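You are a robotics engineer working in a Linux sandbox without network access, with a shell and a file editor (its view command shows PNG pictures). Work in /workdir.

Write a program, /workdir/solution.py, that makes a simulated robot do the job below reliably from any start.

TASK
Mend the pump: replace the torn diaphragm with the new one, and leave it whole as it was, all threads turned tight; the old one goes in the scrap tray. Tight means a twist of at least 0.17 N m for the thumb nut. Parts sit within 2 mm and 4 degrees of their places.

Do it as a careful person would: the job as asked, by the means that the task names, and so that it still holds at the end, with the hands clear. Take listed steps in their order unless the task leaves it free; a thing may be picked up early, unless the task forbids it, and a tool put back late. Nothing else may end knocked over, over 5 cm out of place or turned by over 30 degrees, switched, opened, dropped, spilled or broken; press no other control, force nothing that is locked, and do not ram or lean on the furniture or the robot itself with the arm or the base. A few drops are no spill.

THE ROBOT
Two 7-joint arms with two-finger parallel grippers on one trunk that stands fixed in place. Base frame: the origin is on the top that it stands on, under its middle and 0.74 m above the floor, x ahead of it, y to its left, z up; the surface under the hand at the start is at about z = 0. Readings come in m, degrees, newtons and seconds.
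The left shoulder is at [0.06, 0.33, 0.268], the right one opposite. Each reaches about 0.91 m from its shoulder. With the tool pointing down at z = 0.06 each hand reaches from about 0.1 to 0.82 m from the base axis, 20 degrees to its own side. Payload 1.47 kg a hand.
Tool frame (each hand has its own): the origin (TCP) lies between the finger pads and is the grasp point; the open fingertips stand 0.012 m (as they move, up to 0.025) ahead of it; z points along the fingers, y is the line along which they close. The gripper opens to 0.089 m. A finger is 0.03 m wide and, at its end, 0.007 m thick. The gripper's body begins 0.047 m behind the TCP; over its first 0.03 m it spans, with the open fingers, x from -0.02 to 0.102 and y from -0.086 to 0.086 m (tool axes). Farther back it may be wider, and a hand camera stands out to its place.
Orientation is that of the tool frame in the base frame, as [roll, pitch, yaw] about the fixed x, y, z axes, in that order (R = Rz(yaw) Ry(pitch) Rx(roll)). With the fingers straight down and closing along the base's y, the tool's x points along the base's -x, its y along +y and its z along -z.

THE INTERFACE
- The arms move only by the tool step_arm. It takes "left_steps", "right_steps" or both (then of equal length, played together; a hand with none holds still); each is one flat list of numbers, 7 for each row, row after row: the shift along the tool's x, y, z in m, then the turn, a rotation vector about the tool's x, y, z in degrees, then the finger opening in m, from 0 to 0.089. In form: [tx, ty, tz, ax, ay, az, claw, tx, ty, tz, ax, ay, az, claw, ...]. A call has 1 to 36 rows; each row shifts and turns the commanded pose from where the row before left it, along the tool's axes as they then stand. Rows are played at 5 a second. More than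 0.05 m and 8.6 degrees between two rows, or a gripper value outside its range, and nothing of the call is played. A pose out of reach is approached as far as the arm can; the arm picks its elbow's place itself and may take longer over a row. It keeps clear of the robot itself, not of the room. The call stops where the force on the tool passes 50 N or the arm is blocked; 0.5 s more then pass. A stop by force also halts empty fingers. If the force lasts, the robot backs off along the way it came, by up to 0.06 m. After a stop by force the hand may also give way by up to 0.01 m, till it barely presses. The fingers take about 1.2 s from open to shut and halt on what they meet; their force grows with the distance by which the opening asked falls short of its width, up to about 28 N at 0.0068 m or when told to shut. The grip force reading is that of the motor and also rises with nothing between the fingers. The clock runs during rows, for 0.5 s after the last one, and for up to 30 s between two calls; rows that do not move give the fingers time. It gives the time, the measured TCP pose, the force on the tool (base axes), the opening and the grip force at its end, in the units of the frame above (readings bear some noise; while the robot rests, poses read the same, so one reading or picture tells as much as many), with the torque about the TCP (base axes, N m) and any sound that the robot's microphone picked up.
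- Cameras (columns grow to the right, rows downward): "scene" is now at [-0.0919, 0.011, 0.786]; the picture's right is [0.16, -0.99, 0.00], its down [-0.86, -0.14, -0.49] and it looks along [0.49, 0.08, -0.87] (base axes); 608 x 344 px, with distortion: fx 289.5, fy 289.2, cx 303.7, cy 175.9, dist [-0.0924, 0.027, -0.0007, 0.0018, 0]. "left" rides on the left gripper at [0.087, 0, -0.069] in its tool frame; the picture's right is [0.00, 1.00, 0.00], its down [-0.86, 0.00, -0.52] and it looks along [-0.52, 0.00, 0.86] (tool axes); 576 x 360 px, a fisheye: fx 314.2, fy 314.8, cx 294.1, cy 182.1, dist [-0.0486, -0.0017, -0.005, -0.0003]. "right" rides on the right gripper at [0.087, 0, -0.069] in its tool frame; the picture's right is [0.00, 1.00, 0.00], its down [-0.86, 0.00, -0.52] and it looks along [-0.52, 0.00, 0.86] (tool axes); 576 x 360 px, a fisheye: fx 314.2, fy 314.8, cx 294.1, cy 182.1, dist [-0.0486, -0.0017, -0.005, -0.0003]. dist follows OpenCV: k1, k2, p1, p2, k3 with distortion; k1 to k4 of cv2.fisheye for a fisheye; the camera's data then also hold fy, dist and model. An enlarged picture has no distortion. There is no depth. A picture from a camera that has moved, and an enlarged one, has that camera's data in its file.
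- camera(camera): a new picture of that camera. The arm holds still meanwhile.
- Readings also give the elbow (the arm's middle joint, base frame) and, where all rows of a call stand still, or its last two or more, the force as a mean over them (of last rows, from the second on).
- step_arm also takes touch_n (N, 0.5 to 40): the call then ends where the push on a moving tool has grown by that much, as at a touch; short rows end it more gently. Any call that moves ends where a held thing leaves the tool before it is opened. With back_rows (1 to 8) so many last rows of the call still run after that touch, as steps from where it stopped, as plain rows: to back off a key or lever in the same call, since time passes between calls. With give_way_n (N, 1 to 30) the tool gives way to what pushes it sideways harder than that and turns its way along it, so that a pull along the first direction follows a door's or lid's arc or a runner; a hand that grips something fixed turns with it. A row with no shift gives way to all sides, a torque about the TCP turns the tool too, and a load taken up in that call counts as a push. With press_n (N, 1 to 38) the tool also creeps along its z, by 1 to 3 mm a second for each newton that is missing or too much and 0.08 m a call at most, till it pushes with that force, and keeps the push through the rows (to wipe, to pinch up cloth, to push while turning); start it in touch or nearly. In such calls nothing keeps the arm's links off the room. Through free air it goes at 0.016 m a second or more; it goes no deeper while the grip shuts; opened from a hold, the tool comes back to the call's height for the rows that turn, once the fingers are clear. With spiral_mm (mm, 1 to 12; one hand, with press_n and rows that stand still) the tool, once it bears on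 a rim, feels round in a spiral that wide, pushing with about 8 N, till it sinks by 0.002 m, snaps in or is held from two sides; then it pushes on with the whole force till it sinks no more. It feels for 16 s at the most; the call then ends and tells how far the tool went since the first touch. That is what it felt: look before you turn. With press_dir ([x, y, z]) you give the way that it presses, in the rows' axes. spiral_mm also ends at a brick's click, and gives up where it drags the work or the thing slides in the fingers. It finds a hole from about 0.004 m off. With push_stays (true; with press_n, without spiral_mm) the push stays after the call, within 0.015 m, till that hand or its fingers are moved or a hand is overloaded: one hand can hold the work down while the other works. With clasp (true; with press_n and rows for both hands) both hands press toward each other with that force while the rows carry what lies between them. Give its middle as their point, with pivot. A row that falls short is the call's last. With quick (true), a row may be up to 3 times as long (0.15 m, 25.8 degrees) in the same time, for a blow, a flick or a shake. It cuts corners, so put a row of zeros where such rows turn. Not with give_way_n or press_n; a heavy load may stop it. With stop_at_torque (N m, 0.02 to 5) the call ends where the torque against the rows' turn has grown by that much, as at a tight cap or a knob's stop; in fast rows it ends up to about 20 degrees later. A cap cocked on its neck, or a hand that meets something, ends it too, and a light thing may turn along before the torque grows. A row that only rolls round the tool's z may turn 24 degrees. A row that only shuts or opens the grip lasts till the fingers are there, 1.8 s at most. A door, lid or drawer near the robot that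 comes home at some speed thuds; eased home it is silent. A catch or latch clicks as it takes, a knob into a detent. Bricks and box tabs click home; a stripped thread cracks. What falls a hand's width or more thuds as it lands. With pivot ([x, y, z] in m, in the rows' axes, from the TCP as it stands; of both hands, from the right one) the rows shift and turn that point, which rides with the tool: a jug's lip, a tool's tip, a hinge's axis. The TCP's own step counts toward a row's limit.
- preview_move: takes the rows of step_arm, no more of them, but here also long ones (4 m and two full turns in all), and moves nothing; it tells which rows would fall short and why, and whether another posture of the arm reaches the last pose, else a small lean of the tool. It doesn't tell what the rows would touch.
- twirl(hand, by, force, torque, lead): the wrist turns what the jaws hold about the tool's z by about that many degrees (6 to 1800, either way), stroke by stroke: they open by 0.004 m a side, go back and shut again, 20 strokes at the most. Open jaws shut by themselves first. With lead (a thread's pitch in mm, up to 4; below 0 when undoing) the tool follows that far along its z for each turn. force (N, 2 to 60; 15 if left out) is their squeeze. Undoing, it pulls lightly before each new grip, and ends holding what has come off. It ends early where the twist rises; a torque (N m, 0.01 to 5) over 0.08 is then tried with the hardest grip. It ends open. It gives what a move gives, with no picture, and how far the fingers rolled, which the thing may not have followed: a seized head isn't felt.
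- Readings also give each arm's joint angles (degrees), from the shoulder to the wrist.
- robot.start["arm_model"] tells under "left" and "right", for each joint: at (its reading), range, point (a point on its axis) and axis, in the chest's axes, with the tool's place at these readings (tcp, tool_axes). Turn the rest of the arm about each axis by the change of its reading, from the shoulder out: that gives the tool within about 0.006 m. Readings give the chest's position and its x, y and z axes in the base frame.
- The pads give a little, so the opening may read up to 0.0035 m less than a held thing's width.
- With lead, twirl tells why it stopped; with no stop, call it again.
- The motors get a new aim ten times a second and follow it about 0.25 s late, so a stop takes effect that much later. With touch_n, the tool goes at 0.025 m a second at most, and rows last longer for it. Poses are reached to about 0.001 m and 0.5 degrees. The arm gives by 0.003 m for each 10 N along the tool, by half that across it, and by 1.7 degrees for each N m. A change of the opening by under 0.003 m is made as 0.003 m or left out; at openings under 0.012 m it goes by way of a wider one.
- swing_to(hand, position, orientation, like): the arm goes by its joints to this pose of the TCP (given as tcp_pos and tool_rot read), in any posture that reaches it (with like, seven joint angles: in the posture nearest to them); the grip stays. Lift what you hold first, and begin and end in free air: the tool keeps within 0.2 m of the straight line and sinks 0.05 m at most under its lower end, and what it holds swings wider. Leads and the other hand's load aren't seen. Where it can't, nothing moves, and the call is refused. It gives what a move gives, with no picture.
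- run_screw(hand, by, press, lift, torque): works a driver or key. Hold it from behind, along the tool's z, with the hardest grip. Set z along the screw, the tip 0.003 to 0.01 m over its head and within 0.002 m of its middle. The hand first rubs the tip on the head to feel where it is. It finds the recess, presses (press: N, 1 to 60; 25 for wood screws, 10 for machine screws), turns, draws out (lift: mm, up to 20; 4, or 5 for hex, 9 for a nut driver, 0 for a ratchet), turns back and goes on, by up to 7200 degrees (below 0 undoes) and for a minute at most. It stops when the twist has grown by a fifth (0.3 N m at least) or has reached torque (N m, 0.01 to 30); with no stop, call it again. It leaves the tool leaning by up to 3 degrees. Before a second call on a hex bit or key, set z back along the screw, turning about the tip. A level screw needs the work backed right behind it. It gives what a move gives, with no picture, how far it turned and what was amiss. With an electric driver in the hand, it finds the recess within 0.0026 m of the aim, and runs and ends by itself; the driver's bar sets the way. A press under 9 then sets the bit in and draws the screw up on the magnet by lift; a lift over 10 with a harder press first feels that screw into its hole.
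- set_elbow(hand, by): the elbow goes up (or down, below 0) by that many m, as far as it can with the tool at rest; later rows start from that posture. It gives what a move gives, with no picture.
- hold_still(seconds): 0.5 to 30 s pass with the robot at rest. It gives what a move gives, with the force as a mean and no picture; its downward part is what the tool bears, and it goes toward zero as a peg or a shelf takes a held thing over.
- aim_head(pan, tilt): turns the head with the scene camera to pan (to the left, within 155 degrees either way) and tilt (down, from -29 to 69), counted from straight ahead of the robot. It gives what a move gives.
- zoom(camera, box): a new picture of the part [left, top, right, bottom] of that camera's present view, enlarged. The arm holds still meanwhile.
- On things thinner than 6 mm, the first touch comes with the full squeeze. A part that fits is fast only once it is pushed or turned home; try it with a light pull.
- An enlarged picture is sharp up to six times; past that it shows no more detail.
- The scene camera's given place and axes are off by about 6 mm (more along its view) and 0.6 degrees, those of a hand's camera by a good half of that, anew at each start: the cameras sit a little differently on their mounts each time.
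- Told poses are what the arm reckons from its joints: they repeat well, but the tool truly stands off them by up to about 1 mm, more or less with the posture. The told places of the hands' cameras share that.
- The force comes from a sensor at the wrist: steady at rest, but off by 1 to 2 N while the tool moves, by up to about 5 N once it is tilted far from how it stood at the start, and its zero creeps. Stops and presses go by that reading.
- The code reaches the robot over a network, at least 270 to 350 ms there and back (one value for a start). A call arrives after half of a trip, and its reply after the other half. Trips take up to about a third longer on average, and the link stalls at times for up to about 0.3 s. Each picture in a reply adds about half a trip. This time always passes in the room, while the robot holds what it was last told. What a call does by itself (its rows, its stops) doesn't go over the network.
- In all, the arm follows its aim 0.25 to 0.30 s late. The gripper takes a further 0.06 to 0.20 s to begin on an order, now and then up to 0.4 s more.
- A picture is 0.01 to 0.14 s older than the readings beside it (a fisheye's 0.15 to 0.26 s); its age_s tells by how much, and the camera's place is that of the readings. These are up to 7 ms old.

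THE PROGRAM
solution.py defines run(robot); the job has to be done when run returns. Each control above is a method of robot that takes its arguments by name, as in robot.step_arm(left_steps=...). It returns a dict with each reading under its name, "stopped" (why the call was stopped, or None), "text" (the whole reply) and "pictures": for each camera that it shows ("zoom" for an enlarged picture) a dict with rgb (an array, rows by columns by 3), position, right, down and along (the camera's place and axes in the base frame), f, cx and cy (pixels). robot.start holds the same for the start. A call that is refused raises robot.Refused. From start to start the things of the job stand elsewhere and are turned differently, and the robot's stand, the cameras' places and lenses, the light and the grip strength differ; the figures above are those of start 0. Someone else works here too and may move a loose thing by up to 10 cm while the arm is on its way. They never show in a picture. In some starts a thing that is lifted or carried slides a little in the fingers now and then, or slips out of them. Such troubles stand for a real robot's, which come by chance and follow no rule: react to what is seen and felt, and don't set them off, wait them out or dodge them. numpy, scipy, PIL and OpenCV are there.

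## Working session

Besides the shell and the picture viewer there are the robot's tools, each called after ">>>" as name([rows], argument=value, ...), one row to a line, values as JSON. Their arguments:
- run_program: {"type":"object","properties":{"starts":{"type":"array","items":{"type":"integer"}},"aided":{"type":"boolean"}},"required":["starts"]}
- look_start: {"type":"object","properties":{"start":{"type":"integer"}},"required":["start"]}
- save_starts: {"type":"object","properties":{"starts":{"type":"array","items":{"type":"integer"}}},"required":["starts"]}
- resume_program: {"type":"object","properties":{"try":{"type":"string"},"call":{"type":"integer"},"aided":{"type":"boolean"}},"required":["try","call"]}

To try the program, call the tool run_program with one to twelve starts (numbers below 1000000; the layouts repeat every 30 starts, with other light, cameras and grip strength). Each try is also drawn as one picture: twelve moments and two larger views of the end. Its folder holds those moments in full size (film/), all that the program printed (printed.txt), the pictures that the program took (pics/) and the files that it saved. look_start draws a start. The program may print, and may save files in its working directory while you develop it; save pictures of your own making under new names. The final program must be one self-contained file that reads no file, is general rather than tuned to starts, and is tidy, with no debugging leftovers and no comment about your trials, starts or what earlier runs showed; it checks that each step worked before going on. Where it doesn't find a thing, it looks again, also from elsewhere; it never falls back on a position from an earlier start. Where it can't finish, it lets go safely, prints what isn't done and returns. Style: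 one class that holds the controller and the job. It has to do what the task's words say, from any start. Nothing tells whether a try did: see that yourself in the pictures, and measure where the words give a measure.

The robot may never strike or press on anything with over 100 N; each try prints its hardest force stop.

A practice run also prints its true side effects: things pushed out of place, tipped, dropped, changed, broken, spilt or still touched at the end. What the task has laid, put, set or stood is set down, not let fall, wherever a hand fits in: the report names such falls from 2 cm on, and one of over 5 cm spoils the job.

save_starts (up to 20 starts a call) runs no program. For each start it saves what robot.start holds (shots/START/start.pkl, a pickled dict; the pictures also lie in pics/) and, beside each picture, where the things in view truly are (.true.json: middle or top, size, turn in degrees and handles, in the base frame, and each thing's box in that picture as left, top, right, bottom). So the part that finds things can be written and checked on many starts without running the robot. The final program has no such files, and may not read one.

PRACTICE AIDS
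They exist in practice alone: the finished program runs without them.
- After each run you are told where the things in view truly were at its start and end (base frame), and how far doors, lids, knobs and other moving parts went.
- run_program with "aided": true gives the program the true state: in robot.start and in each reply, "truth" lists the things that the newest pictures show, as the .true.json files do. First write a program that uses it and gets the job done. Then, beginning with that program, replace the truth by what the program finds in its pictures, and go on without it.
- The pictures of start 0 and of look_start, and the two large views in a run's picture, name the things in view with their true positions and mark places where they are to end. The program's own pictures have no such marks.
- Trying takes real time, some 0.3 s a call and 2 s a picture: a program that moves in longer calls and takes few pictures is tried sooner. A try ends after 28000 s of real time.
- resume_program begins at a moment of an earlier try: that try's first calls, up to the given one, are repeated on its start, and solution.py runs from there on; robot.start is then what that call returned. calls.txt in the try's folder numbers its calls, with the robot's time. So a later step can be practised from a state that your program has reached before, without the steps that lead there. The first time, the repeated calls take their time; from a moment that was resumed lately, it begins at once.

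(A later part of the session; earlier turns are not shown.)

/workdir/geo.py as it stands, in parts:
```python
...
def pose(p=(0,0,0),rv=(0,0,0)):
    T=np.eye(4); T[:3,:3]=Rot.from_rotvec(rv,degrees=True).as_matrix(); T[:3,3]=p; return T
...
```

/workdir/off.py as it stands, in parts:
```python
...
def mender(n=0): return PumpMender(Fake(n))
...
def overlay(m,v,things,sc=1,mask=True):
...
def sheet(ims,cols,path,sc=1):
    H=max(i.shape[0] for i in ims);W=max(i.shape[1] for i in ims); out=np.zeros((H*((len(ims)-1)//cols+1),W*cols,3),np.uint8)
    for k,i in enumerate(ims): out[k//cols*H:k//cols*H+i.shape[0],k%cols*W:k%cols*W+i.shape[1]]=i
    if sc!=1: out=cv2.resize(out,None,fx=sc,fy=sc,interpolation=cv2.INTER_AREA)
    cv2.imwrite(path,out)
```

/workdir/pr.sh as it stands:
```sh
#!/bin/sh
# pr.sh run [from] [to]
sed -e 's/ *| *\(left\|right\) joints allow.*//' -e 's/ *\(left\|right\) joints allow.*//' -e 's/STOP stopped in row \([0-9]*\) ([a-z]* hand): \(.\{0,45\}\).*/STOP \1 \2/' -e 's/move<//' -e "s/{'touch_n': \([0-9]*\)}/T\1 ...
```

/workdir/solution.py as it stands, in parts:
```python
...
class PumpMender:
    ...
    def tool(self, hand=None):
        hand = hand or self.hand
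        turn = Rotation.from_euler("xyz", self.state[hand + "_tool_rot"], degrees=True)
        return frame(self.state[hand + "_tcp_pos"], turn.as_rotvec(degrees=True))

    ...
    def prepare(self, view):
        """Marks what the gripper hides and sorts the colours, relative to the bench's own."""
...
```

```bash
cd /workdir; ./pr.sh 014_start6 51 66; grep -h -o "STOP.*" runs/014*/printed.txt | sed 's/row [0-9]*//; s/\(left\|right\) joints.*//' | sort | uniq -c; head -c 600 runs/014_start6/calls.txt; echo; sed -n 52,56p runs/014_start6/calls.txt | cut -c1-400; W=150 ./pr.sh 014_start2 150 290 | grep -v "swing_back\|settle\|holds_fast\|roll<unscrew\|jaws<grasp<unscrew"
```

```text
 51   90.4 l reach_down<straddle (246.9 -58.9 116.6 y146.7 t0.4) F[0.3, 0.3, -0.5] Tz-0.01 g39.7/0 w-146 T5
 52   92.1 l jaws<grasp<unscrew (247.1 -58.6 116.5 y146.8 t0.4) F[0.2, 1.0, 1.0] Tz-0.06 g24.5/28 w-146
 53   95.6 l roll<unscrew<take (247.9 -57.4 117.4 y87.1 t0.1) F[1.4, 2.2, -0.1] Tz-0.01 g23.2/28 w153
 54   96.9 l jaws<swing_back<unscrew (247.6 -59.1 118.0 y87.1 t0.1) F[0.1, 0.3, -0.2] Tz0.01 g34.4/0 w153
 55  100.5 l roll<swing_back<unscrew (247.2 -59.3 118.1 y143.5 t0.0) F[0.0, 0.2, 0.1] Tz0.01 g34.4/0 w-150
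 56  102.2 l jaws<grasp<unscrew (247.9 -58.7 118.2 y143.7 t0.1) F[1.4, 3.1, 0.8] Tz-0.01 g24.5/28 w-150
 57  105.7 l roll<unscrew<take (248.1 -58.4 119.1 y84.2 t0.2) F[3.6, -1.1, -2.6] Tz-0.04 g24.5/28 w150
 58  107.6 l jaws<swing_back<unscrew (248.1 -58.4 119.0 y84.3 t0.3) F[0.1, -0.1, 0.0] Tz-0.01 g33.5/0 w150
 59  111.1 l roll<swing_back<unscrew (248.0 -59.2 120.0 y144.1 t0.1) F[0.1, 0.3, -0.1] Tz-0.01 g33.5/0 w-150
 60  112.8 l jaws<grasp<unscrew (247.4 -58.4 119.6 y144.3 t0.1) F[-0.2, -0.2, 0.1] Tz-0.01 g24.8/28 w-150
 61  116.3 l roll<unscrew<take (247.8 -58.2 120.5 y84.5 t0.4) F[3.0, 1.7, -1.1] Tz-0.02 g24.8/28 w150
 62  117.8 l jaws<swing_back<unscrew (246.7 -59.5 120.4 y84.5 t0.4) F[0.0, 0.3, 0.1] Tz0.00 g34.1/0 w150
 63  121.4 l roll<swing_back<unscrew (247.2 -59.6 120.5 y143.6 t0.1) F[0.3, -0.3, 0.1] Tz-0.01 g34.1/0 w-150
 64  123.2 l jaws<grasp<unscrew (247.3 -58.6 120.8 y143.8 t0.2) F[1.2, 1.3, 0.3] Tz0.00 g23.2/28 w-150
 65  126.7 l roll<unscrew<take (247.9 -58.5 121.5 y84.0 t0.3) F[2.3, 1.3, -0.2] Tz-0.03 g23.2/28 w150
 66  128.2 l jaws<swing_back<unscrew (246.9 -59.3 122.6 y83.6 t0.3) F[0.4, 0.1, -0.1] Tz0.00 g34.4/0 w150
      1 STOP stopped in  (left hand): the force on the tool changed by as much as was asked; the commanded pose now lies on the row's line, as far along as t 
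      9 STOP stopped in  (left hand): the force on the tool changed by as much as was asked; the commanded pose now lies on the row's line, as far along as th 
      2 STOP stopped in  (right hand): the force on the tool changed by as much as was asked; the commanded pose now lies on the row's line, as far along as  
     25 STOP stopped in  (right hand): the force on the tool changed by as much as was asked; the commanded pose now lies on the row's line, as far along as t 
      1 STOP stopped in  (right hand): the held thing left the tool; the commanded pose is now the measured one 
1 3.6 s step_arm
2 5.7 s step_arm
3 8.4 s step_arm
4 9.7 s step_arm
5 11.3 s aim_head
6 11.7 s camera
7 12.2 s zoom
8 19.8 s step_arm
9 22.7 s step_arm
10 24.1 s hold_still
11 24.4 s zoom
12 26.3 s step_arm
13 27.4 s step_arm
14 28.7 s step_arm
15 30.1 s hold_still
16 30.4 s zoom
17 32.8 s step_arm
18 34.3 s step_arm
19 35.4 s step_arm
20 36.7 s hold_still
21 37.1 s zoom
22 39.3 s step_arm
23 40.4 s step_arm
24 41.8 s step_arm
25 43.1 s hold_still
26 43.5 s zoom
27 47.1 s step_arm
28 52.7 s step_arm
29 59.8 s step_arm
30 61.8 s step_arm
31 63.1 s hold_still
32 63.4 s zoom
33 66.0 s step_arm
34
52 92.1 s step_arm
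53 95.6 s step_arm
54 96.9 s step_arm
55 100.5 s step_arm
56 102.2 s step_arm
184 look take_hold<unscrew<take valve_pla(248 70 60 y-90 t0) pump_head(248 70 79 y-90 t0) thumb_nut(248 99 106 y139 t0)
      take_hold in_hand (0.9 0.0 28.9 y-127.4 t0.2) [0.1s]
185  371.0 r lift<unscrew (247.6 98.8 150.4 y-127.4 t0.2) F[0.2, 0.0, -0.7] Tz0.00 g24.8/28 w155 T10
      free_place (272.2 -146.4 0.0 y-142.6 t0.0) [0.4s]
186  376.0 r travel<carry_over (273.5 -147.5 151.1 y90.2 t0.2) F[0.1, 0.0, -0.5] Tz-0.01 g24.8/28 w83
187  377.5 r travel<carry_over (271.3 -147.0 68.5 y89.9 t0.5) F[0.2, -0.1, -0.5] Tz-0.01 g24.8/28 w84
189 look check_hold<carry_over<put_on_bench thumb_nut(271 -146 47 y-4 t0)
      check_hold True in_hand (0.9 0.0 28.9 y-127.4 t0.2) a=0.63 [0.0s]
190  380.6 r carry_over<put_on_bench (272.5 -148.1 68.7 y89.9 t0.3) F[0.1, 0.0, -0.5] Tz-0.01 g24.8/28 w85
191  383.4 r lift<lower_onto (272.1 -147.6 32.8 y90.0 t0.3) F[0.0, 0.1, -0.6] Tz-0.01 g24.8/28 w85 T4
192  385.5 r lift<lower_onto (272.2 -147.4 29.9 y90.0 t0.3) F[-0.2, 0.0, 0.5] Tz-0.01 g24.8/28 w83 T4 STOP 6 the force on the tool changed by as much 
      lower_onto 1.0 mm [0.0s]
193  387.0 r jaws<let_go<set_down (272.2 -147.4 29.8 y90.0 t0.3) F[0.0, 0.1, -0.1] Tz-0.01 g40.0/0 w83
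194  389.4 r lift<travel (272.3 -147.5 151.0 y90.0 t0.2) F[0.1, 0.1, -0.2] Tz-0.02 g73.9/0 w80
195  391.6 r travel<take_from_pump (247.2 70.3 149.2 y90.3 t0.4) F[-0.1, 0.6, 0.0] Tz0.00 g73.9/0 w56
196  392.9 r travel<take_from_pump (248.6 68.5 118.6 y90.4 t0.4) F[0.2, 0.0, -0.1] Tz-0.02 g73.9/0 w58
197  394.1 r reach_down<take_from_pump (247.9 70.0 118.8 y90.0 t0.3) F[0.1, 0.2, -0.3] Tz-0.01 g73.9/0 w57
198  396.2 r reach_down<take_from_pump (248.1 69.4 95.4 y90.1 t0.4) F[0.2, 0.0, -0.2] Tz-0.01 g73.9/0 w58 T5
199  398.4 r jaws<grasp<take_from_pump (248.1 69.5 95.7 y90.1 t0.4) F[0.2, 0.0, 0.3] Tz0.00 g54.1/28 w58
201 look take_hold<take_from_pump<take valve_pla(248 70 60 y-90 t0) pump_head(248 70 79 y-90 t0)
      take_hold in_hand (-0.3 0.5 25.7 y89.9 t0.4) [0.1s]
202  403.4 r lift<take_from_pump (248.1 69.6 150.3 y90.0 t0.4) F[0.1, 0.0, -1.0] Tz-0.01 g54.1/27 w56 T10
      free_place (356.2 -206.4 0.0 y0.1 t0.0) [0.3s]
203  406.7 r travel<carry_over (357.3 -206.4 151.3 y90.2 t0.4) F[0.1, 0.1, -1.2] Tz-0.01 g54.1/28 w92
204  408.2 r travel<carry_over (356.3 -205.7 65.6 y90.2 t0.4) F[-0.1, 0.3, -1.1] Tz-0.01 g54.1/28 w89
206 look check_hold<carry_over<put_on_bench pump_head(357 -206 48 y-90 t0)
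      check_hold True in_hand (-0.3 0.5 25.7 y89.9 t0.4) a=0.43 [0.0s]
207  411.5 r carry_over<put_on_bench (355.2 -206.1 65.2 y89.8 t0.3) F[0.3, 0.0, -1.2] Tz-0.01 g54.1/28 w89
208  414.1 r lift<lower_onto (355.0 -206.7 30.2 y89.7 t0.4) F[0.0, 0.2, -1.1] Tz-0.01 g54.1/28 w80 T4
209  416.3 r lift<lower_onto (354.9 -206.4 26.1 y89.7 t0.4) F[0.1, 0.2, -0.4] Tz-0.01 g54.1/28 w77 T4 STOP 7 the force on the tool changed by as much 
      lower_onto 0.4 mm [0.0s]
210  417.9 r jaws<let_go<set_down (355.9 -206.2 26.1 y89.7 t0.4) F[0.2, 0.0, -0.3] Tz-0.01 g73.6/0 w76
211  420.4 r lift<travel (355.2 -206.4 150.4 y89.7 t0.4) F[0.0, 0.0, -0.3] Tz-0.02 g73.6/0 w92
212  422.9 r travel<take_from_pump (246.7 70.2 148.6 y90.4 t0.2) F[0.3, 0.3, -0.4] Tz-0.01 g73.6/0 w55
213  424.2 r travel<take_from_pump (249.0 68.8 111.4 y90.3 t0.4) F[0.2, -0.1, -0.2] Tz0.00 g73.6/0 w57
214  425.4 r reach_down<take_from_pump (248.1 69.2 111.4 y90.3 t0.4) F[0.0, 0.0, -0.2] Tz-0.01 g73.6/0 w57
215  428.2 r reach_down<take_from_pump (247.8 69.9 74.8 y90.3 t0.2) F[0.1, -0.1, -0.1] Tz-0.01 g73.6/0 w59 T5
216  430.6 r jaws<grasp<take_from_pump (247.8 69.7 74.8 y90.0 t0.2) F[-0.1, 0.0, 0.1] Tz-0.01 g54.1/28 w59
218 look take_hold<take_from_pump<take valve_pla(247 70 60 y-90 t0) pump_valv(247 81 72 y-90 t0) pump_valv(247 58 72 y-90 t0)
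      take_hold in_hand (0.1 -0.4 24.8 y89.7 t0.2) [0.1s]
219  436.5 r lift<take_from_pump (247.6 69.4 148.4 y90.0 t0.2) F[-0.1, -0.2, -1.1] Tz0.00 g54.1/28 w54 T10
      free_place (356.2 261.6 0.0 y60.3 t0.0) [0.3s]
220  439.3 r travel<carry_over (356.0 263.1 150.9 y149.9 t0.4) F[0.2, 0.0, -0.8] Tz-0.01 g54.1/27 w104
221  440.9 r travel<carry_over (356.3 261.2 64.9 y150.3 t0.4) F[0.1, -0.1, -0.9] Tz-0.01 g54.1/28 w107
223 look check_hold<carry_over<put_on_bench valve_pla(357 262 52 y-30 t1) pump_valv(347 268 64 y-30 t1) pump_valv(367 256 64 y-30 t1)
      check_hold True in_hand (0.1 -0.4 24.8 y89.7 t0.2) a=0.40 [0.1s]
224  443.8 r carry_over<put_on_bench (356.9 261.9 64.5 y149.8 t0.1) F[-0.1, -0.2, -1.1] Tz-0.02 g54.1/27 w107
225  446.6 r lift<lower_onto (357.3 261.4 29.2 y149.8 t0.1) F[0.4, 0.1, -1.0] Tz-0.01 g54.1/27 w108 T4
226  449.5 r lift<lower_onto (357.3 261.7 23.3 y149.8 t0.2) F[0.1, 0.1, -0.2] Tz0.00 g54.1/28 w108 T4 STOP 10 the force on the tool changed by as much
      lower_onto -1.5 mm [0.0s]
227  451.0 r jaws<let_go<set_down (357.3 261.6 23.2 y149.8 t0.2) F[0.1, 0.0, -0.3] Tz-0.01 g73.6/0 w108
228  453.5 r lift<travel (356.3 261.4 150.1 y149.8 t0.2) F[0.1, -0.1, -0.4] Tz-0.01 g32.0/0 w105
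229  456.1 r travel<take_from_pump (248.1 69.3 149.7 y90.1 t0.2) F[-0.3, -0.1, -0.4] Tz-0.02 g32.0/0 w54
230  457.5 r travel<take_from_pump (248.5 69.7 96.5 y90.3 t0.4) F[0.3, 0.1, -0.8] Tz-0.01 g32.0/0 w57
231  458.6 r reach_down<take_from_pump (248.3 69.8 96.8 y90.3 t0.2) F[0.2, -0.1, -0.3] Tz-0.01 g32.0/0 w57
232  460.5 r reach_down<take_from_pump (248.3 69.7 77.3 y90.3 t0.5) F[0.1, -0.1, -0.2] Tz0.00 g32.0/0 w58 T5
233  462.0 r jaws<grasp<take_from_pump (248.2 69.7 77.3 y90.3 t0.5) F[0.1, -0.1, -0.2] Tz0.00 g16.0/28 w58
235 look take_hold<take_from_pump<take torn_diap(247 70 53 y-90 t0)
      take_hold in_hand (-1.9 1.5 31.3 y90.1 t0.5) [0.1s]
236  467.9 r lift<take_from_pump (248.2 70.2 149.5 y90.2 t0.3) F[0.4, 0.0, -0.6] Tz0.00 g16.0/28 w54 T10
237  473.5 r travel<carry_over (239.5 -54.7 149.4 y-74.9 t0.7) F[0.2, 0.0, -0.5] Tz-0.01 g16.0/28 w-83
238  475.0 r travel<carry_over (238.8 -55.0 74.8 y-75.2 t0.6) F[0.1, -0.2, -0.4] Tz-0.02 g16.0/27 w-81
240 look check_hold<carry_over<put_in_tray torn_diap(238 -52 50 y105 t0) scrap_tra(238 -50 11 y22 t0)
The torn diaphragm has slid in the fingers.
      check_hold True in_hand (-6.5 1.5 38.5 y90.1 t3.6) a=0.25 [0.1s]
241  478.3 r carry_over<put_in_tray (239.9 -56.4 82.4 y-75.1 t3.7) F[0.1, 0.0, -0.4] Tz-0.01 g16.0/28 w-83
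243 look put_in_tray<bring thumb_nut(272 -147 8 y-4 t0) torn_diap(239 -56 57 y105 t3) scrap_tra(238 -50 11 y22 t0)
      candidates scrap tray (246.3 -46.0 0.0 y67.8 t0.0) l=0.26 a=0.13 [0.4s]
244  485.2 r lift<travel (239.2 -57.1 350.7 y-75.1 t3.6) F[0.2, 0.1, -0.4] Tz0.00 g16.0/28 w-88
245  491.0 r travel<rest (331.2 -420.1 348.0 y110.1 t0.1) F[0.0, 0.3, -0.8] Tz0.00 g16.0/28 w108
247 look search<put_in_tray<bring thumb_nut(272 -147 8 y-4 t0) thumb_nut(345 -110 8 y53 t0)
      candidates scrap tray (237.7 -53.1 0.0 y21.0 t0.0) l=0.99 a=0.47 (264.1 -36.6 0.0 y79.7 t0.0) l=0.67 a=0.14 (281.2 -92.7 0.0 y57.6 t0.0) l=0.31 
248  498.9 r travel<carry_over (240.2 -56.8 348.3 y-75.1 t3.5) F[0.2, -0.1, -0.3] Tz0.00 g16.0/28 w-88
249  502.4 r travel<carry_over (240.5 -56.0 83.9 y-75.0 t3.6) F[0.1, -0.1, -0.5] Tz-0.01 g16.0/28 w-83
251 look check_hold<carry_over<put_in_tray torn_diap(240 -55 58 y105 t3) scrap_tra(238 -50 11 y22 t0)
The torn diaphragm has slid in the fingers.
      check_hold True in_hand (-5.9 1.5 37.8 y90.1 t3.3) a=0.27 [0.2s]
252  505.7 r carry_over<put_in_tray (239.5 -56.8 82.3 y-75.1 t3.3) F[0.0, -0.3, -0.8] Tz0.00 g16.0/28 w-83
254 look put_in_tray<bring thumb_nut(272 -147 8 y-4 t0) torn_diap(239 -55 57 y105 t2) scrap_tra(238 -50 11 y22 t0)
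      candidates scrap tray (246.5 -46.3 0.0 y67.4 t0.0) l=0.27 a=0.12 [0.5s]
255  512.6 r lift<travel (239.0 -56.4 349.5 y-75.0 t3.1) F[0.1, 0.0, -0.4] Tz-0.01 g16.0/28 w-88
256  518.3 r travel<rest (330.5 -419.9 351.4 y110.3 t0.4) F[0.2, 0.3, -0.4] Tz-0.02 g16.0/28 w108
258 look search<put_in_tray<bring thumb_nut(272 -147 8 y-4 t0) thumb_nut(345 -110 8 y53 t0)
      candidates scrap tray (237.8 -53.1 0.0 y21.0 t0.0) l=0.99 a=0.47 (264.6 -29.0 0.0 y62.0 t0.0) l=0.56 a=0.12 (281.4 -92.4 0.0 y57.4 t0.0) l=0.32 
259  526.3 r travel<carry_over (241.6 -56.7 350.7 y-75.0 t3.4) F[0.1, -0.2, -0.4] Tz0.00 g16.0/28 w-89
260  529.9 r travel<carry_over (239.7 -56.5 82.9 y-75.0 t3.5) F[0.2, 0.0, -0.3] Tz-0.01 g16.0/28 w-84
262 look check_hold<carry_over<put_in_tray torn_diap(239 -56 58 y105 t3) scrap_tra(238 -50 11 y22 t0)
The torn diaphragm has slid in the fingers.
      check_hold True in_hand (-5.2 1.5 37.0 y90.1 t3.1) a=0.26 [0.2s]
263  533.1 r carry_over<put_in_tray (239.4 -55.8 81.8 y-75.1 t3.0) F[0.1, 0.0, -0.4] Tz0.00 g16.0/28 w-84
265 look put_in_tray<bring thumb_nut(272 -147 8 y-4 t0) torn_diap(239 -55 57 y105 t2) scrap_tra(238 -50 11 y22 t0)
      candidates scrap tray (246.5 -46.4 0.0 y67.8 t0.0) l=0.28 a=0.13 [0.6s]
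266  539.4 r lift<travel (239.4 -56.6 349.5 y-75.0 t2.9) F[0.3, -0.1, -0.5] Tz-0.01 g16.0/28 w-89
267  545.1 r travel<rest (329.4 -420.7 349.4 y109.8 t0.1) F[0.1, 0.0, -0.6] Tz0.00 g16.0/27 w107
269 look search<put_in_tray<bring thumb_nut(272 -147 8 y-4 t0) thumb_nut(345 -110 8 y53 t0)
      candidates scrap tray (237.7 -53.1 0.0 y21.0 t0.0) l=0.99 a=0.46 (264.5 -29.9 0.0 y61.8 t0.0) l=0.56 a=0.12 (281.3 -92.6 0.0 y57.5 t0.0) l=0.31 
270  553.4 r travel<carry_over (238.5 -55.4 348.9 y-74.8 t2.8) F[0.2, -0.3, -0.3] Tz-0.01 g16.0/28 w-89
271  556.0 r travel<carry_over (241.0 -58.5 81.2 y-74.8 t3.2) F[0.0, 0.0, -0.5] Tz0.00 g16.0/28 w-83
273 look check_hold<carry_over<put_in_tray torn_diap(240 -57 57 y105 t3) scrap_tra(238 -50 11 y22 t0)
The torn diaphragm has slid in the fingers.
      check_hold True in_hand (-7.1 1.5 38.9 y90.0 t5.8) a=0.26 [0.2s]
274  559.3 r carry_over<put_in_tray (239.5 -55.2 82.9 y-75.3 t5.8) F[0.0, -0.1, -0.4] Tz0.00 g16.0/28 w-86
276 look put_in_tray<bring thumb_nut(272 -147 8 y-4 t0) torn_diap(239 -55 58 y105 t5) scrap_tra(238 -50 11 y22 t0)
      candidates scrap tray (246.1 -46.1 0.0 y69.2 t0.0) l=0.27 a=0.14 (223.1 -70.0 0.0 y152.3 t0.0) l=0.21 a=0.13 [0.7s]
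277  565.8 r lift<travel (238.8 -54.4 350.1 y-75.2 t6.0) F[0.2, -0.1, -0.4] Tz-0.01 g16.0/27 w-90
278  571.5 r travel<rest (330.5 -420.0 349.7 y110.2 t0.2) F[-0.1, -0.1, -0.3] Tz-0.01 g16.0/28 w107
280 look search<put_in_tray<bring thumb_nut(272 -147 8 y-4 t0) thumb_nut(345 -110 8 y53 t0)
      candidates scrap tray (237.7 -53.1 0.0 y21.0 t0.0) l=0.99 a=0.46 (264.1 -29.9 0.0 y62.2 t0.0) l=0.56 a=0.12 (281.5 -92.4 0.0 y57.4 t0.0) l=0.32 
281  579.7 r travel<carry_over (241.0 -55.5 351.1 y-75.1 t5.7) F[0.2, -0.2, -0.2] Tz-0.01 g16.0/28 w-91
282  582.5 r travel<carry_over (239.3 -55.7 82.9 y-75.0 t5.7) F[0.1, 0.0, -0.3] Tz-0.01 g16.0/28 w-86
284 look check_hold<carry_over<put_in_tray torn_diap(239 -55 58 y105 t5) scrap_tra(238 -50 11 y22 t0)
The torn diaphragm has slid in the fingers.
      check_hold True in_hand (-5.9 1.5 35.8 y90.0 t14.1) a=0.24 [0.2s]
285  586.1 r carry_over<put_in_tray (238.2 -49.6 79.8 y-75.1 t14.2) F[0.1, -0.2, -0.4] Tz0.00 g16.0/28 w-93
287 look put_in_tray<bring thumb_nut(272 -147 8 y-4 t0) torn_diap(239 -53 55 y105 t13) scrap_tra(238 -50 11 y22 t0)
      candidates scrap tray (243.0 -43.8 0.0 y77.5 t0.0) l=0.22 a=0.12 (207.8 -56.3 0.0 y178.0 t0.0) l=0.24 a=0.11 [0.6s]
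288  593.0 r lift<travel (239.3 -49.4 348.9 y-75.1 t14.1) F[0.0, -0.2, -0.4] Tz0.00 g16.0/28 w-94
289  599.1 r travel<rest (328.3 -420.3 350.9 y109.7 t0.4) F[0.3, 0.0, -0.4] Tz0.01 g16.0/28 w104
```

```bash
cd /workdir; grep -n "roll(" runs/006_start0/solution.py runs/010_start0/solution.py | cut -c1-220; grep -n "roll" runs/01[01]*/printed.txt | cut -c1-120 | head -30; cat >> off.py <<'E'
def load(run,n0=None):
    D=pickle.load(open(f'runs/{run}/log.pkl','rb')); return D['looks'] if n0 is None else [e for e in D['looks'] if e['n']==n0][0]
def restore(m,e):
    m.bench_colour=dict(e['colour']); m.hand=e['hand']
    for t in m.things+[m.whole_pump]: t.pose=e['poses'].get(t.name)
    m.held=next((t for t in m.things if t.name==e['held']),None); m.in_hand=e['in_hand']
    v=Record(rgb=cv2.imdecode(e['png'],1).astype(np.float32),**e['view']); m.prepare(v); return v
def label(im,t): cv2.putText(im,t,(4,16),0,0.55,(0,255,255),2); return im
E
cat > o3.py <<'E'
from off import *
import sys
m=mender(); ims=[]
for a in sys.argv[1:]:
    run,ns=a.split(':')
    for n in ns.split(','):
        e=load(run,int(n)); v=restore(m,e)
        L=[(m.held,v.tool@m.in_hand)] if m.held else []
        L+=[(t,t.pose) for t in m.things if t.pose is not None and t is not m.held and norm(t.pose[:2,3]-e['args'][0][:2])<0.02 and abs(t.pose[2,3]+t.height/2-e['args'][0][2])<0.012]
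        ims.append(label(overlay(m,v,L),f'{run[4:]} {n} {e["who"][:22]}'))
sheet(ims,min(4,len(ims)),'pics/a.png',0.8 if len(ims)>3 else 1)
E
python3 o3.py 014_start2:184,189,201,206,218,223,235,240,243,247,11,7
```

```text
runs/006_start0/solution.py:52:def roll(b,h,deg,g,dz=0,n=None,**k):
runs/006_start0/solution.py:73:        roll(b,h,-288,0.0,dz=-0.0008)
runs/006_start0/solution.py:77:        roll(b,h,288,0.033)
runs/010_start0/solution.py:46:    def roll(s,h,deg,g,dz=0,n=None,**k):
runs/010_start0/solution.py:89:            r=b.roll(h,264,0.0,press_n=4,stop_at_torque=0.08)
runs/010_start0/solution.py:91:            r=b.roll(h,264,0.0,dz=0.00073,stop_at_torque=0.08)
runs/010_start0/solution.py:93:            r=b.roll(h,264,0.0,dz=0.00073,n=33,stop_at_torque=0.08)
runs/010_start0/solution.py:98:        b.roll(h,-264,0.033)
runs/010_start0/solution.py:103:        b.roll(h,5,0.0,n=2)
runs/010_start0/printed.txt:17:roll 264 | t 625.0 left [0.2466, 0.0491, 0.1224] [-179.8, 0.0, 170.4] F [-3.1, -2.6, 2.9]
runs/010_start0/printed.txt:21:roll -264 | t 631.1 left [0.2485, 0.0494, 0.1219] [179.8, -0.1, 75.0] F [0.6, 0.3, -0.1] 
runs/010_start0/printed.txt:23:roll 264 | t 636.5 left [0.2472, 0.0492, 0.121] [-179.7, 0.1, 170.8] F [-1.7, -0.5, 4.8] 
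runs/010_start0/printed.txt:27:roll -264 | t 641.9 left [0.2482, 0.0501, 0.1193] [179.8, -0.2, 75.1] F [0.3, 0.1, -0.1] 
runs/010_start0/printed.txt:29:roll 264 | t 646.6 left [0.2476, 0.0485, 0.1188] [-179.7, 0.0, -118.5] F [0.6, -0.5, 0.4]
runs/010_start0/printed.txt:33:roll 5 | t 649.7 left [0.2476, 0.0485, 0.1188] [-179.7, 0.0, -123.1] F [0.7, 0.1, -0.2] T
runs/010_start0/printed.txt:35:roll 5 | t 652.3 left [0.2475, 0.0486, 0.1188] [-179.8, 0.0, -128.0] F [0.3, 0.5, -0.1] T
runs/010_start0/printed.txt:37:roll 5 | t 655.0 left [0.2475, 0.0486, 0.1188] [-179.7, -0.1, -133.2] F [0.2, 0.1, 0.3] T
runs/010_start0/printed.txt:39:roll 5 | t 657.6 left [0.2475, 0.0486, 0.1187] [-179.7, -0.1, -137.8] F [0.2, 0.5, 0.0] T
runs/010_start0/printed.txt:41:roll 5 | t 660.2 left [0.2474, 0.0487, 0.1187] [-179.7, 0.0, -143.3] F [0.2, 0.9, 0.0] T 
runs/010_start0/printed.txt:43:roll 5 | t 662.9 left [0.2474, 0.0487, 0.1187] [-179.6, 0.0, -148.0] F [0.4, 0.6, -0.1] T
runs/011_start0/printed.txt:2:roll -223 | t 667.1 left [0.2471, 0.0482, 0.1185] [179.5, -0.1, 75.2] F [0.3, 0.4, -0.3] T
runs/011_start0/printed.txt:5:roll 288 | t 673.2 left [0.2476, 0.0491, 0.1199] [-180.0, 0.1, 146.7] F [-1.6, 0.1, 0.2] T
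runs/011_start0/printed.txt:8:roll -288 | t 678.1 left [0.2481, 0.0492, 0.1196] [-179.9, -0.2, 75.3] F [0.4, 0.2, -0.2] 
runs/011_start0/printed.txt:11:roll 288 | t 685.1 left [0.2477, 0.049, 0.1191] [179.9, -0.2, 146.6] F [-2.9, 0.0, 0.8] T
runs/011_start0/printed.txt:14:roll -288 | t 690.3 left [0.2476, 0.049, 0.1183] [-179.9, -0.2, 74.9] F [0.1, 0.0, -0.1] 
runs/011_start0/printed.txt:17:roll 288 | t 696.7 left [0.2478, 0.0489, 0.1176] [179.9, 0.2, 147.0] F [0.2, 0.4, -0.2] T
runs/011_start0/printed.txt:20:roll -288 | t 701.6 left [0.2484, 0.0492, 0.1174] [180.0, -0.3, 75.1] F [0.5, 0.0, -0.3] 
runs/011_start0/printed.txt:23:roll 288 | t 708.0 left [0.2477, 0.0492, 0.1161] [179.9, 0.0, 146.8] F [-0.7, -0.5, 0.4] 
runs/011_start0/printed.txt:26:roll -288 | t 713.2 left [0.2482, 0.0496, 0.1166] [-179.9, -0.1, 75.1] F [0.3, 0.3, -0.2]
runs/011_start0/printed.txt:29:roll 288 | t 723.9 left [0.2475, 0.0492, 0.1152] [-180.0, 0.0, 146.7] F [-2.7, -1.0, 0.0]
runs/011_start0/printed.txt:32:roll -288 | t 729.0 left [0.2483, 0.0488, 0.1166] [-179.9, -0.2, 74.9] F [0.6, -0.2, 0.0]
runs/011_start0/printed.txt:35:roll 288 | t 733.2 left [0.2481, 0.0488, 0.1166] [-179.9, -0.2, 57.9] F [-0.1, 0.6, 0.1] 
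runs/011_start0/printed.txt:38:roll 4 | t 736.1 left [0.2481, 0.0488, 0.1166] [-179.9, -0.2, 54.1] F [0.5, -0.6, 0.4] T 
runs/011_start0/printed.txt:41:roll 4 | t 738.6 left [0.2481, 0.0488, 0.1166] [-179.9, -0.2, 50.3] F [0.7, -0.4, 0.1] T 
runs/011_start0/printed.txt:44:roll 4 | t 741.0 left [0.2481, 0.0487, 0.1166] [-179.9, -0.2, 46.5] F [1.2, -1.9, 0.0] T 
runs/011_start0/printed.txt:47:roll 4 | t 743.5 left [0.2481, 0.0487, 0.1166] [-179.9, -0.2, 42.7] F [-0.5, 1.8, 1.7] T 
runs/011_start0/printed.txt:50:roll 4 | t 745.9 left [0.2482, 0.0487, 0.1166] [-179.9, -0.2, 39.0] F [0.7, -1.2, -0.1] T
runs/011_start0/printed.txt:53:roll 4 | t 748.4 left [0.2482, 0.0487, 0.1166] [-179.9, -0.2, 35.0] F [-0.3, 1.3, 0.7] T 
runs/011_start0/printed.txt:56:roll 4 | t 750.9 left [0.2484, 0.0488, 0.1165] [-179.9, -0.2, 30.6] F [0.6, 0.3, 0.1] T [Traceback (most recent call last):
  File "/workdir/o3.py", line 7, in <module>
    e=load(run,int(n)); v=restore(m,e)
  File "/workdir/off.py", line 28, in load
    D=pickle.load(open(f'runs/{run}/log.pkl','rb')); return D['looks'] if n0 is None else [e for e in D['looks'] if e['n']==n0][0]
                                                                                          ~~~~~~~~~~~~~~~~~~~~~~~~~~~~~~~~~~~~~^^^
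IndexError: list index out of range
```

View /workdir/pics/a.png

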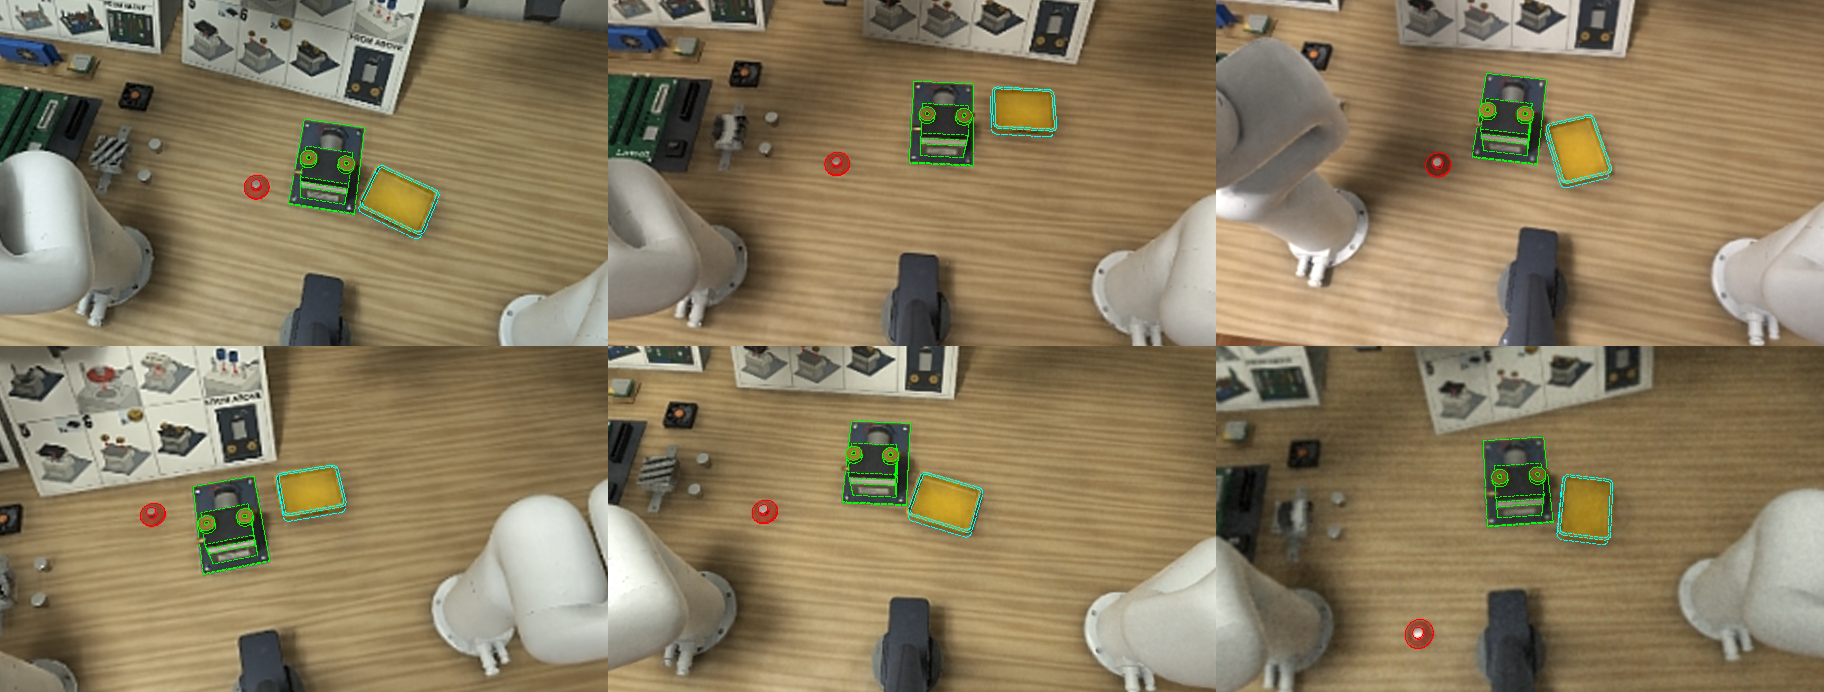

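```bash
cd /workdir; sed -n 52,85p runs/006_start0/solution.py; python3 o3.py 014_start2:184,189,201,206,218,223,235,240,243,247,251,284
```

```text
def roll(b,h,deg,g,dz=0,n=None,**k):
    n = n or int(np.ceil(abs(deg)/24))
    r=b.call('step_arm', **{h+'_steps':[0,0,dz/n,0,0,deg/n,g]*n}, **k)
    b.show(h,'roll %d'%deg); return r
def run(robot):
    b = B(robot); h='left'
    b.grip['left']=0.0; b.grip['right']=0.089
    b.move('right', [0.33, -0.30, 0.35], DOWN)
    b.move(h, [0.30,0.049,0.18], DOWN@rz(-90))
    b.move(h, [0.33,0.16,0.18], DOWN)
    b.move(h, [0.33,0.16,0.035], DOWN)
    b.move(h, [0.33,0.16,0.02], DOWN, step=0.002, touch_n=3)
    b.jaw(h,0.04)
    b.move(h, [0.33,0.16,0.16], DOWN)
    print(tr(b.call('camera',camera=h),'thumb'))
    b.move(h, [0.248,-0.009,0.16], DOWN)
    b.move(h, [0.248,-0.009,0.16], DOWN@rz(30))
    b.move(h, [0.248,-0.009,0.1165], DOWN@rz(30), step=0.01)
    b.move(h, [0.248,-0.009,0.1165], DOWN@rz(30), step=0.01)
    for k in range(11):
        b.jaw(h,0.0)
        roll(b,h,-288,0.0,dz=-0.0008)
        r=b.call('step_arm', left_steps=[0,0,-0.001,0,0,0,0]*3+[0]*14, touch_n=4); b.show(h,'pull'); print(extra(r))
        if not r['stopped']: break
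        b.jaw(h,0.033)
        roll(b,h,288,0.033)
        b.move(h, [0.248,-0.009,0.1165+0.0008*(k+1)], DOWN@rz(30), step=0.01)
    print(tr(b.call('camera',camera=h),'thumb'))
```

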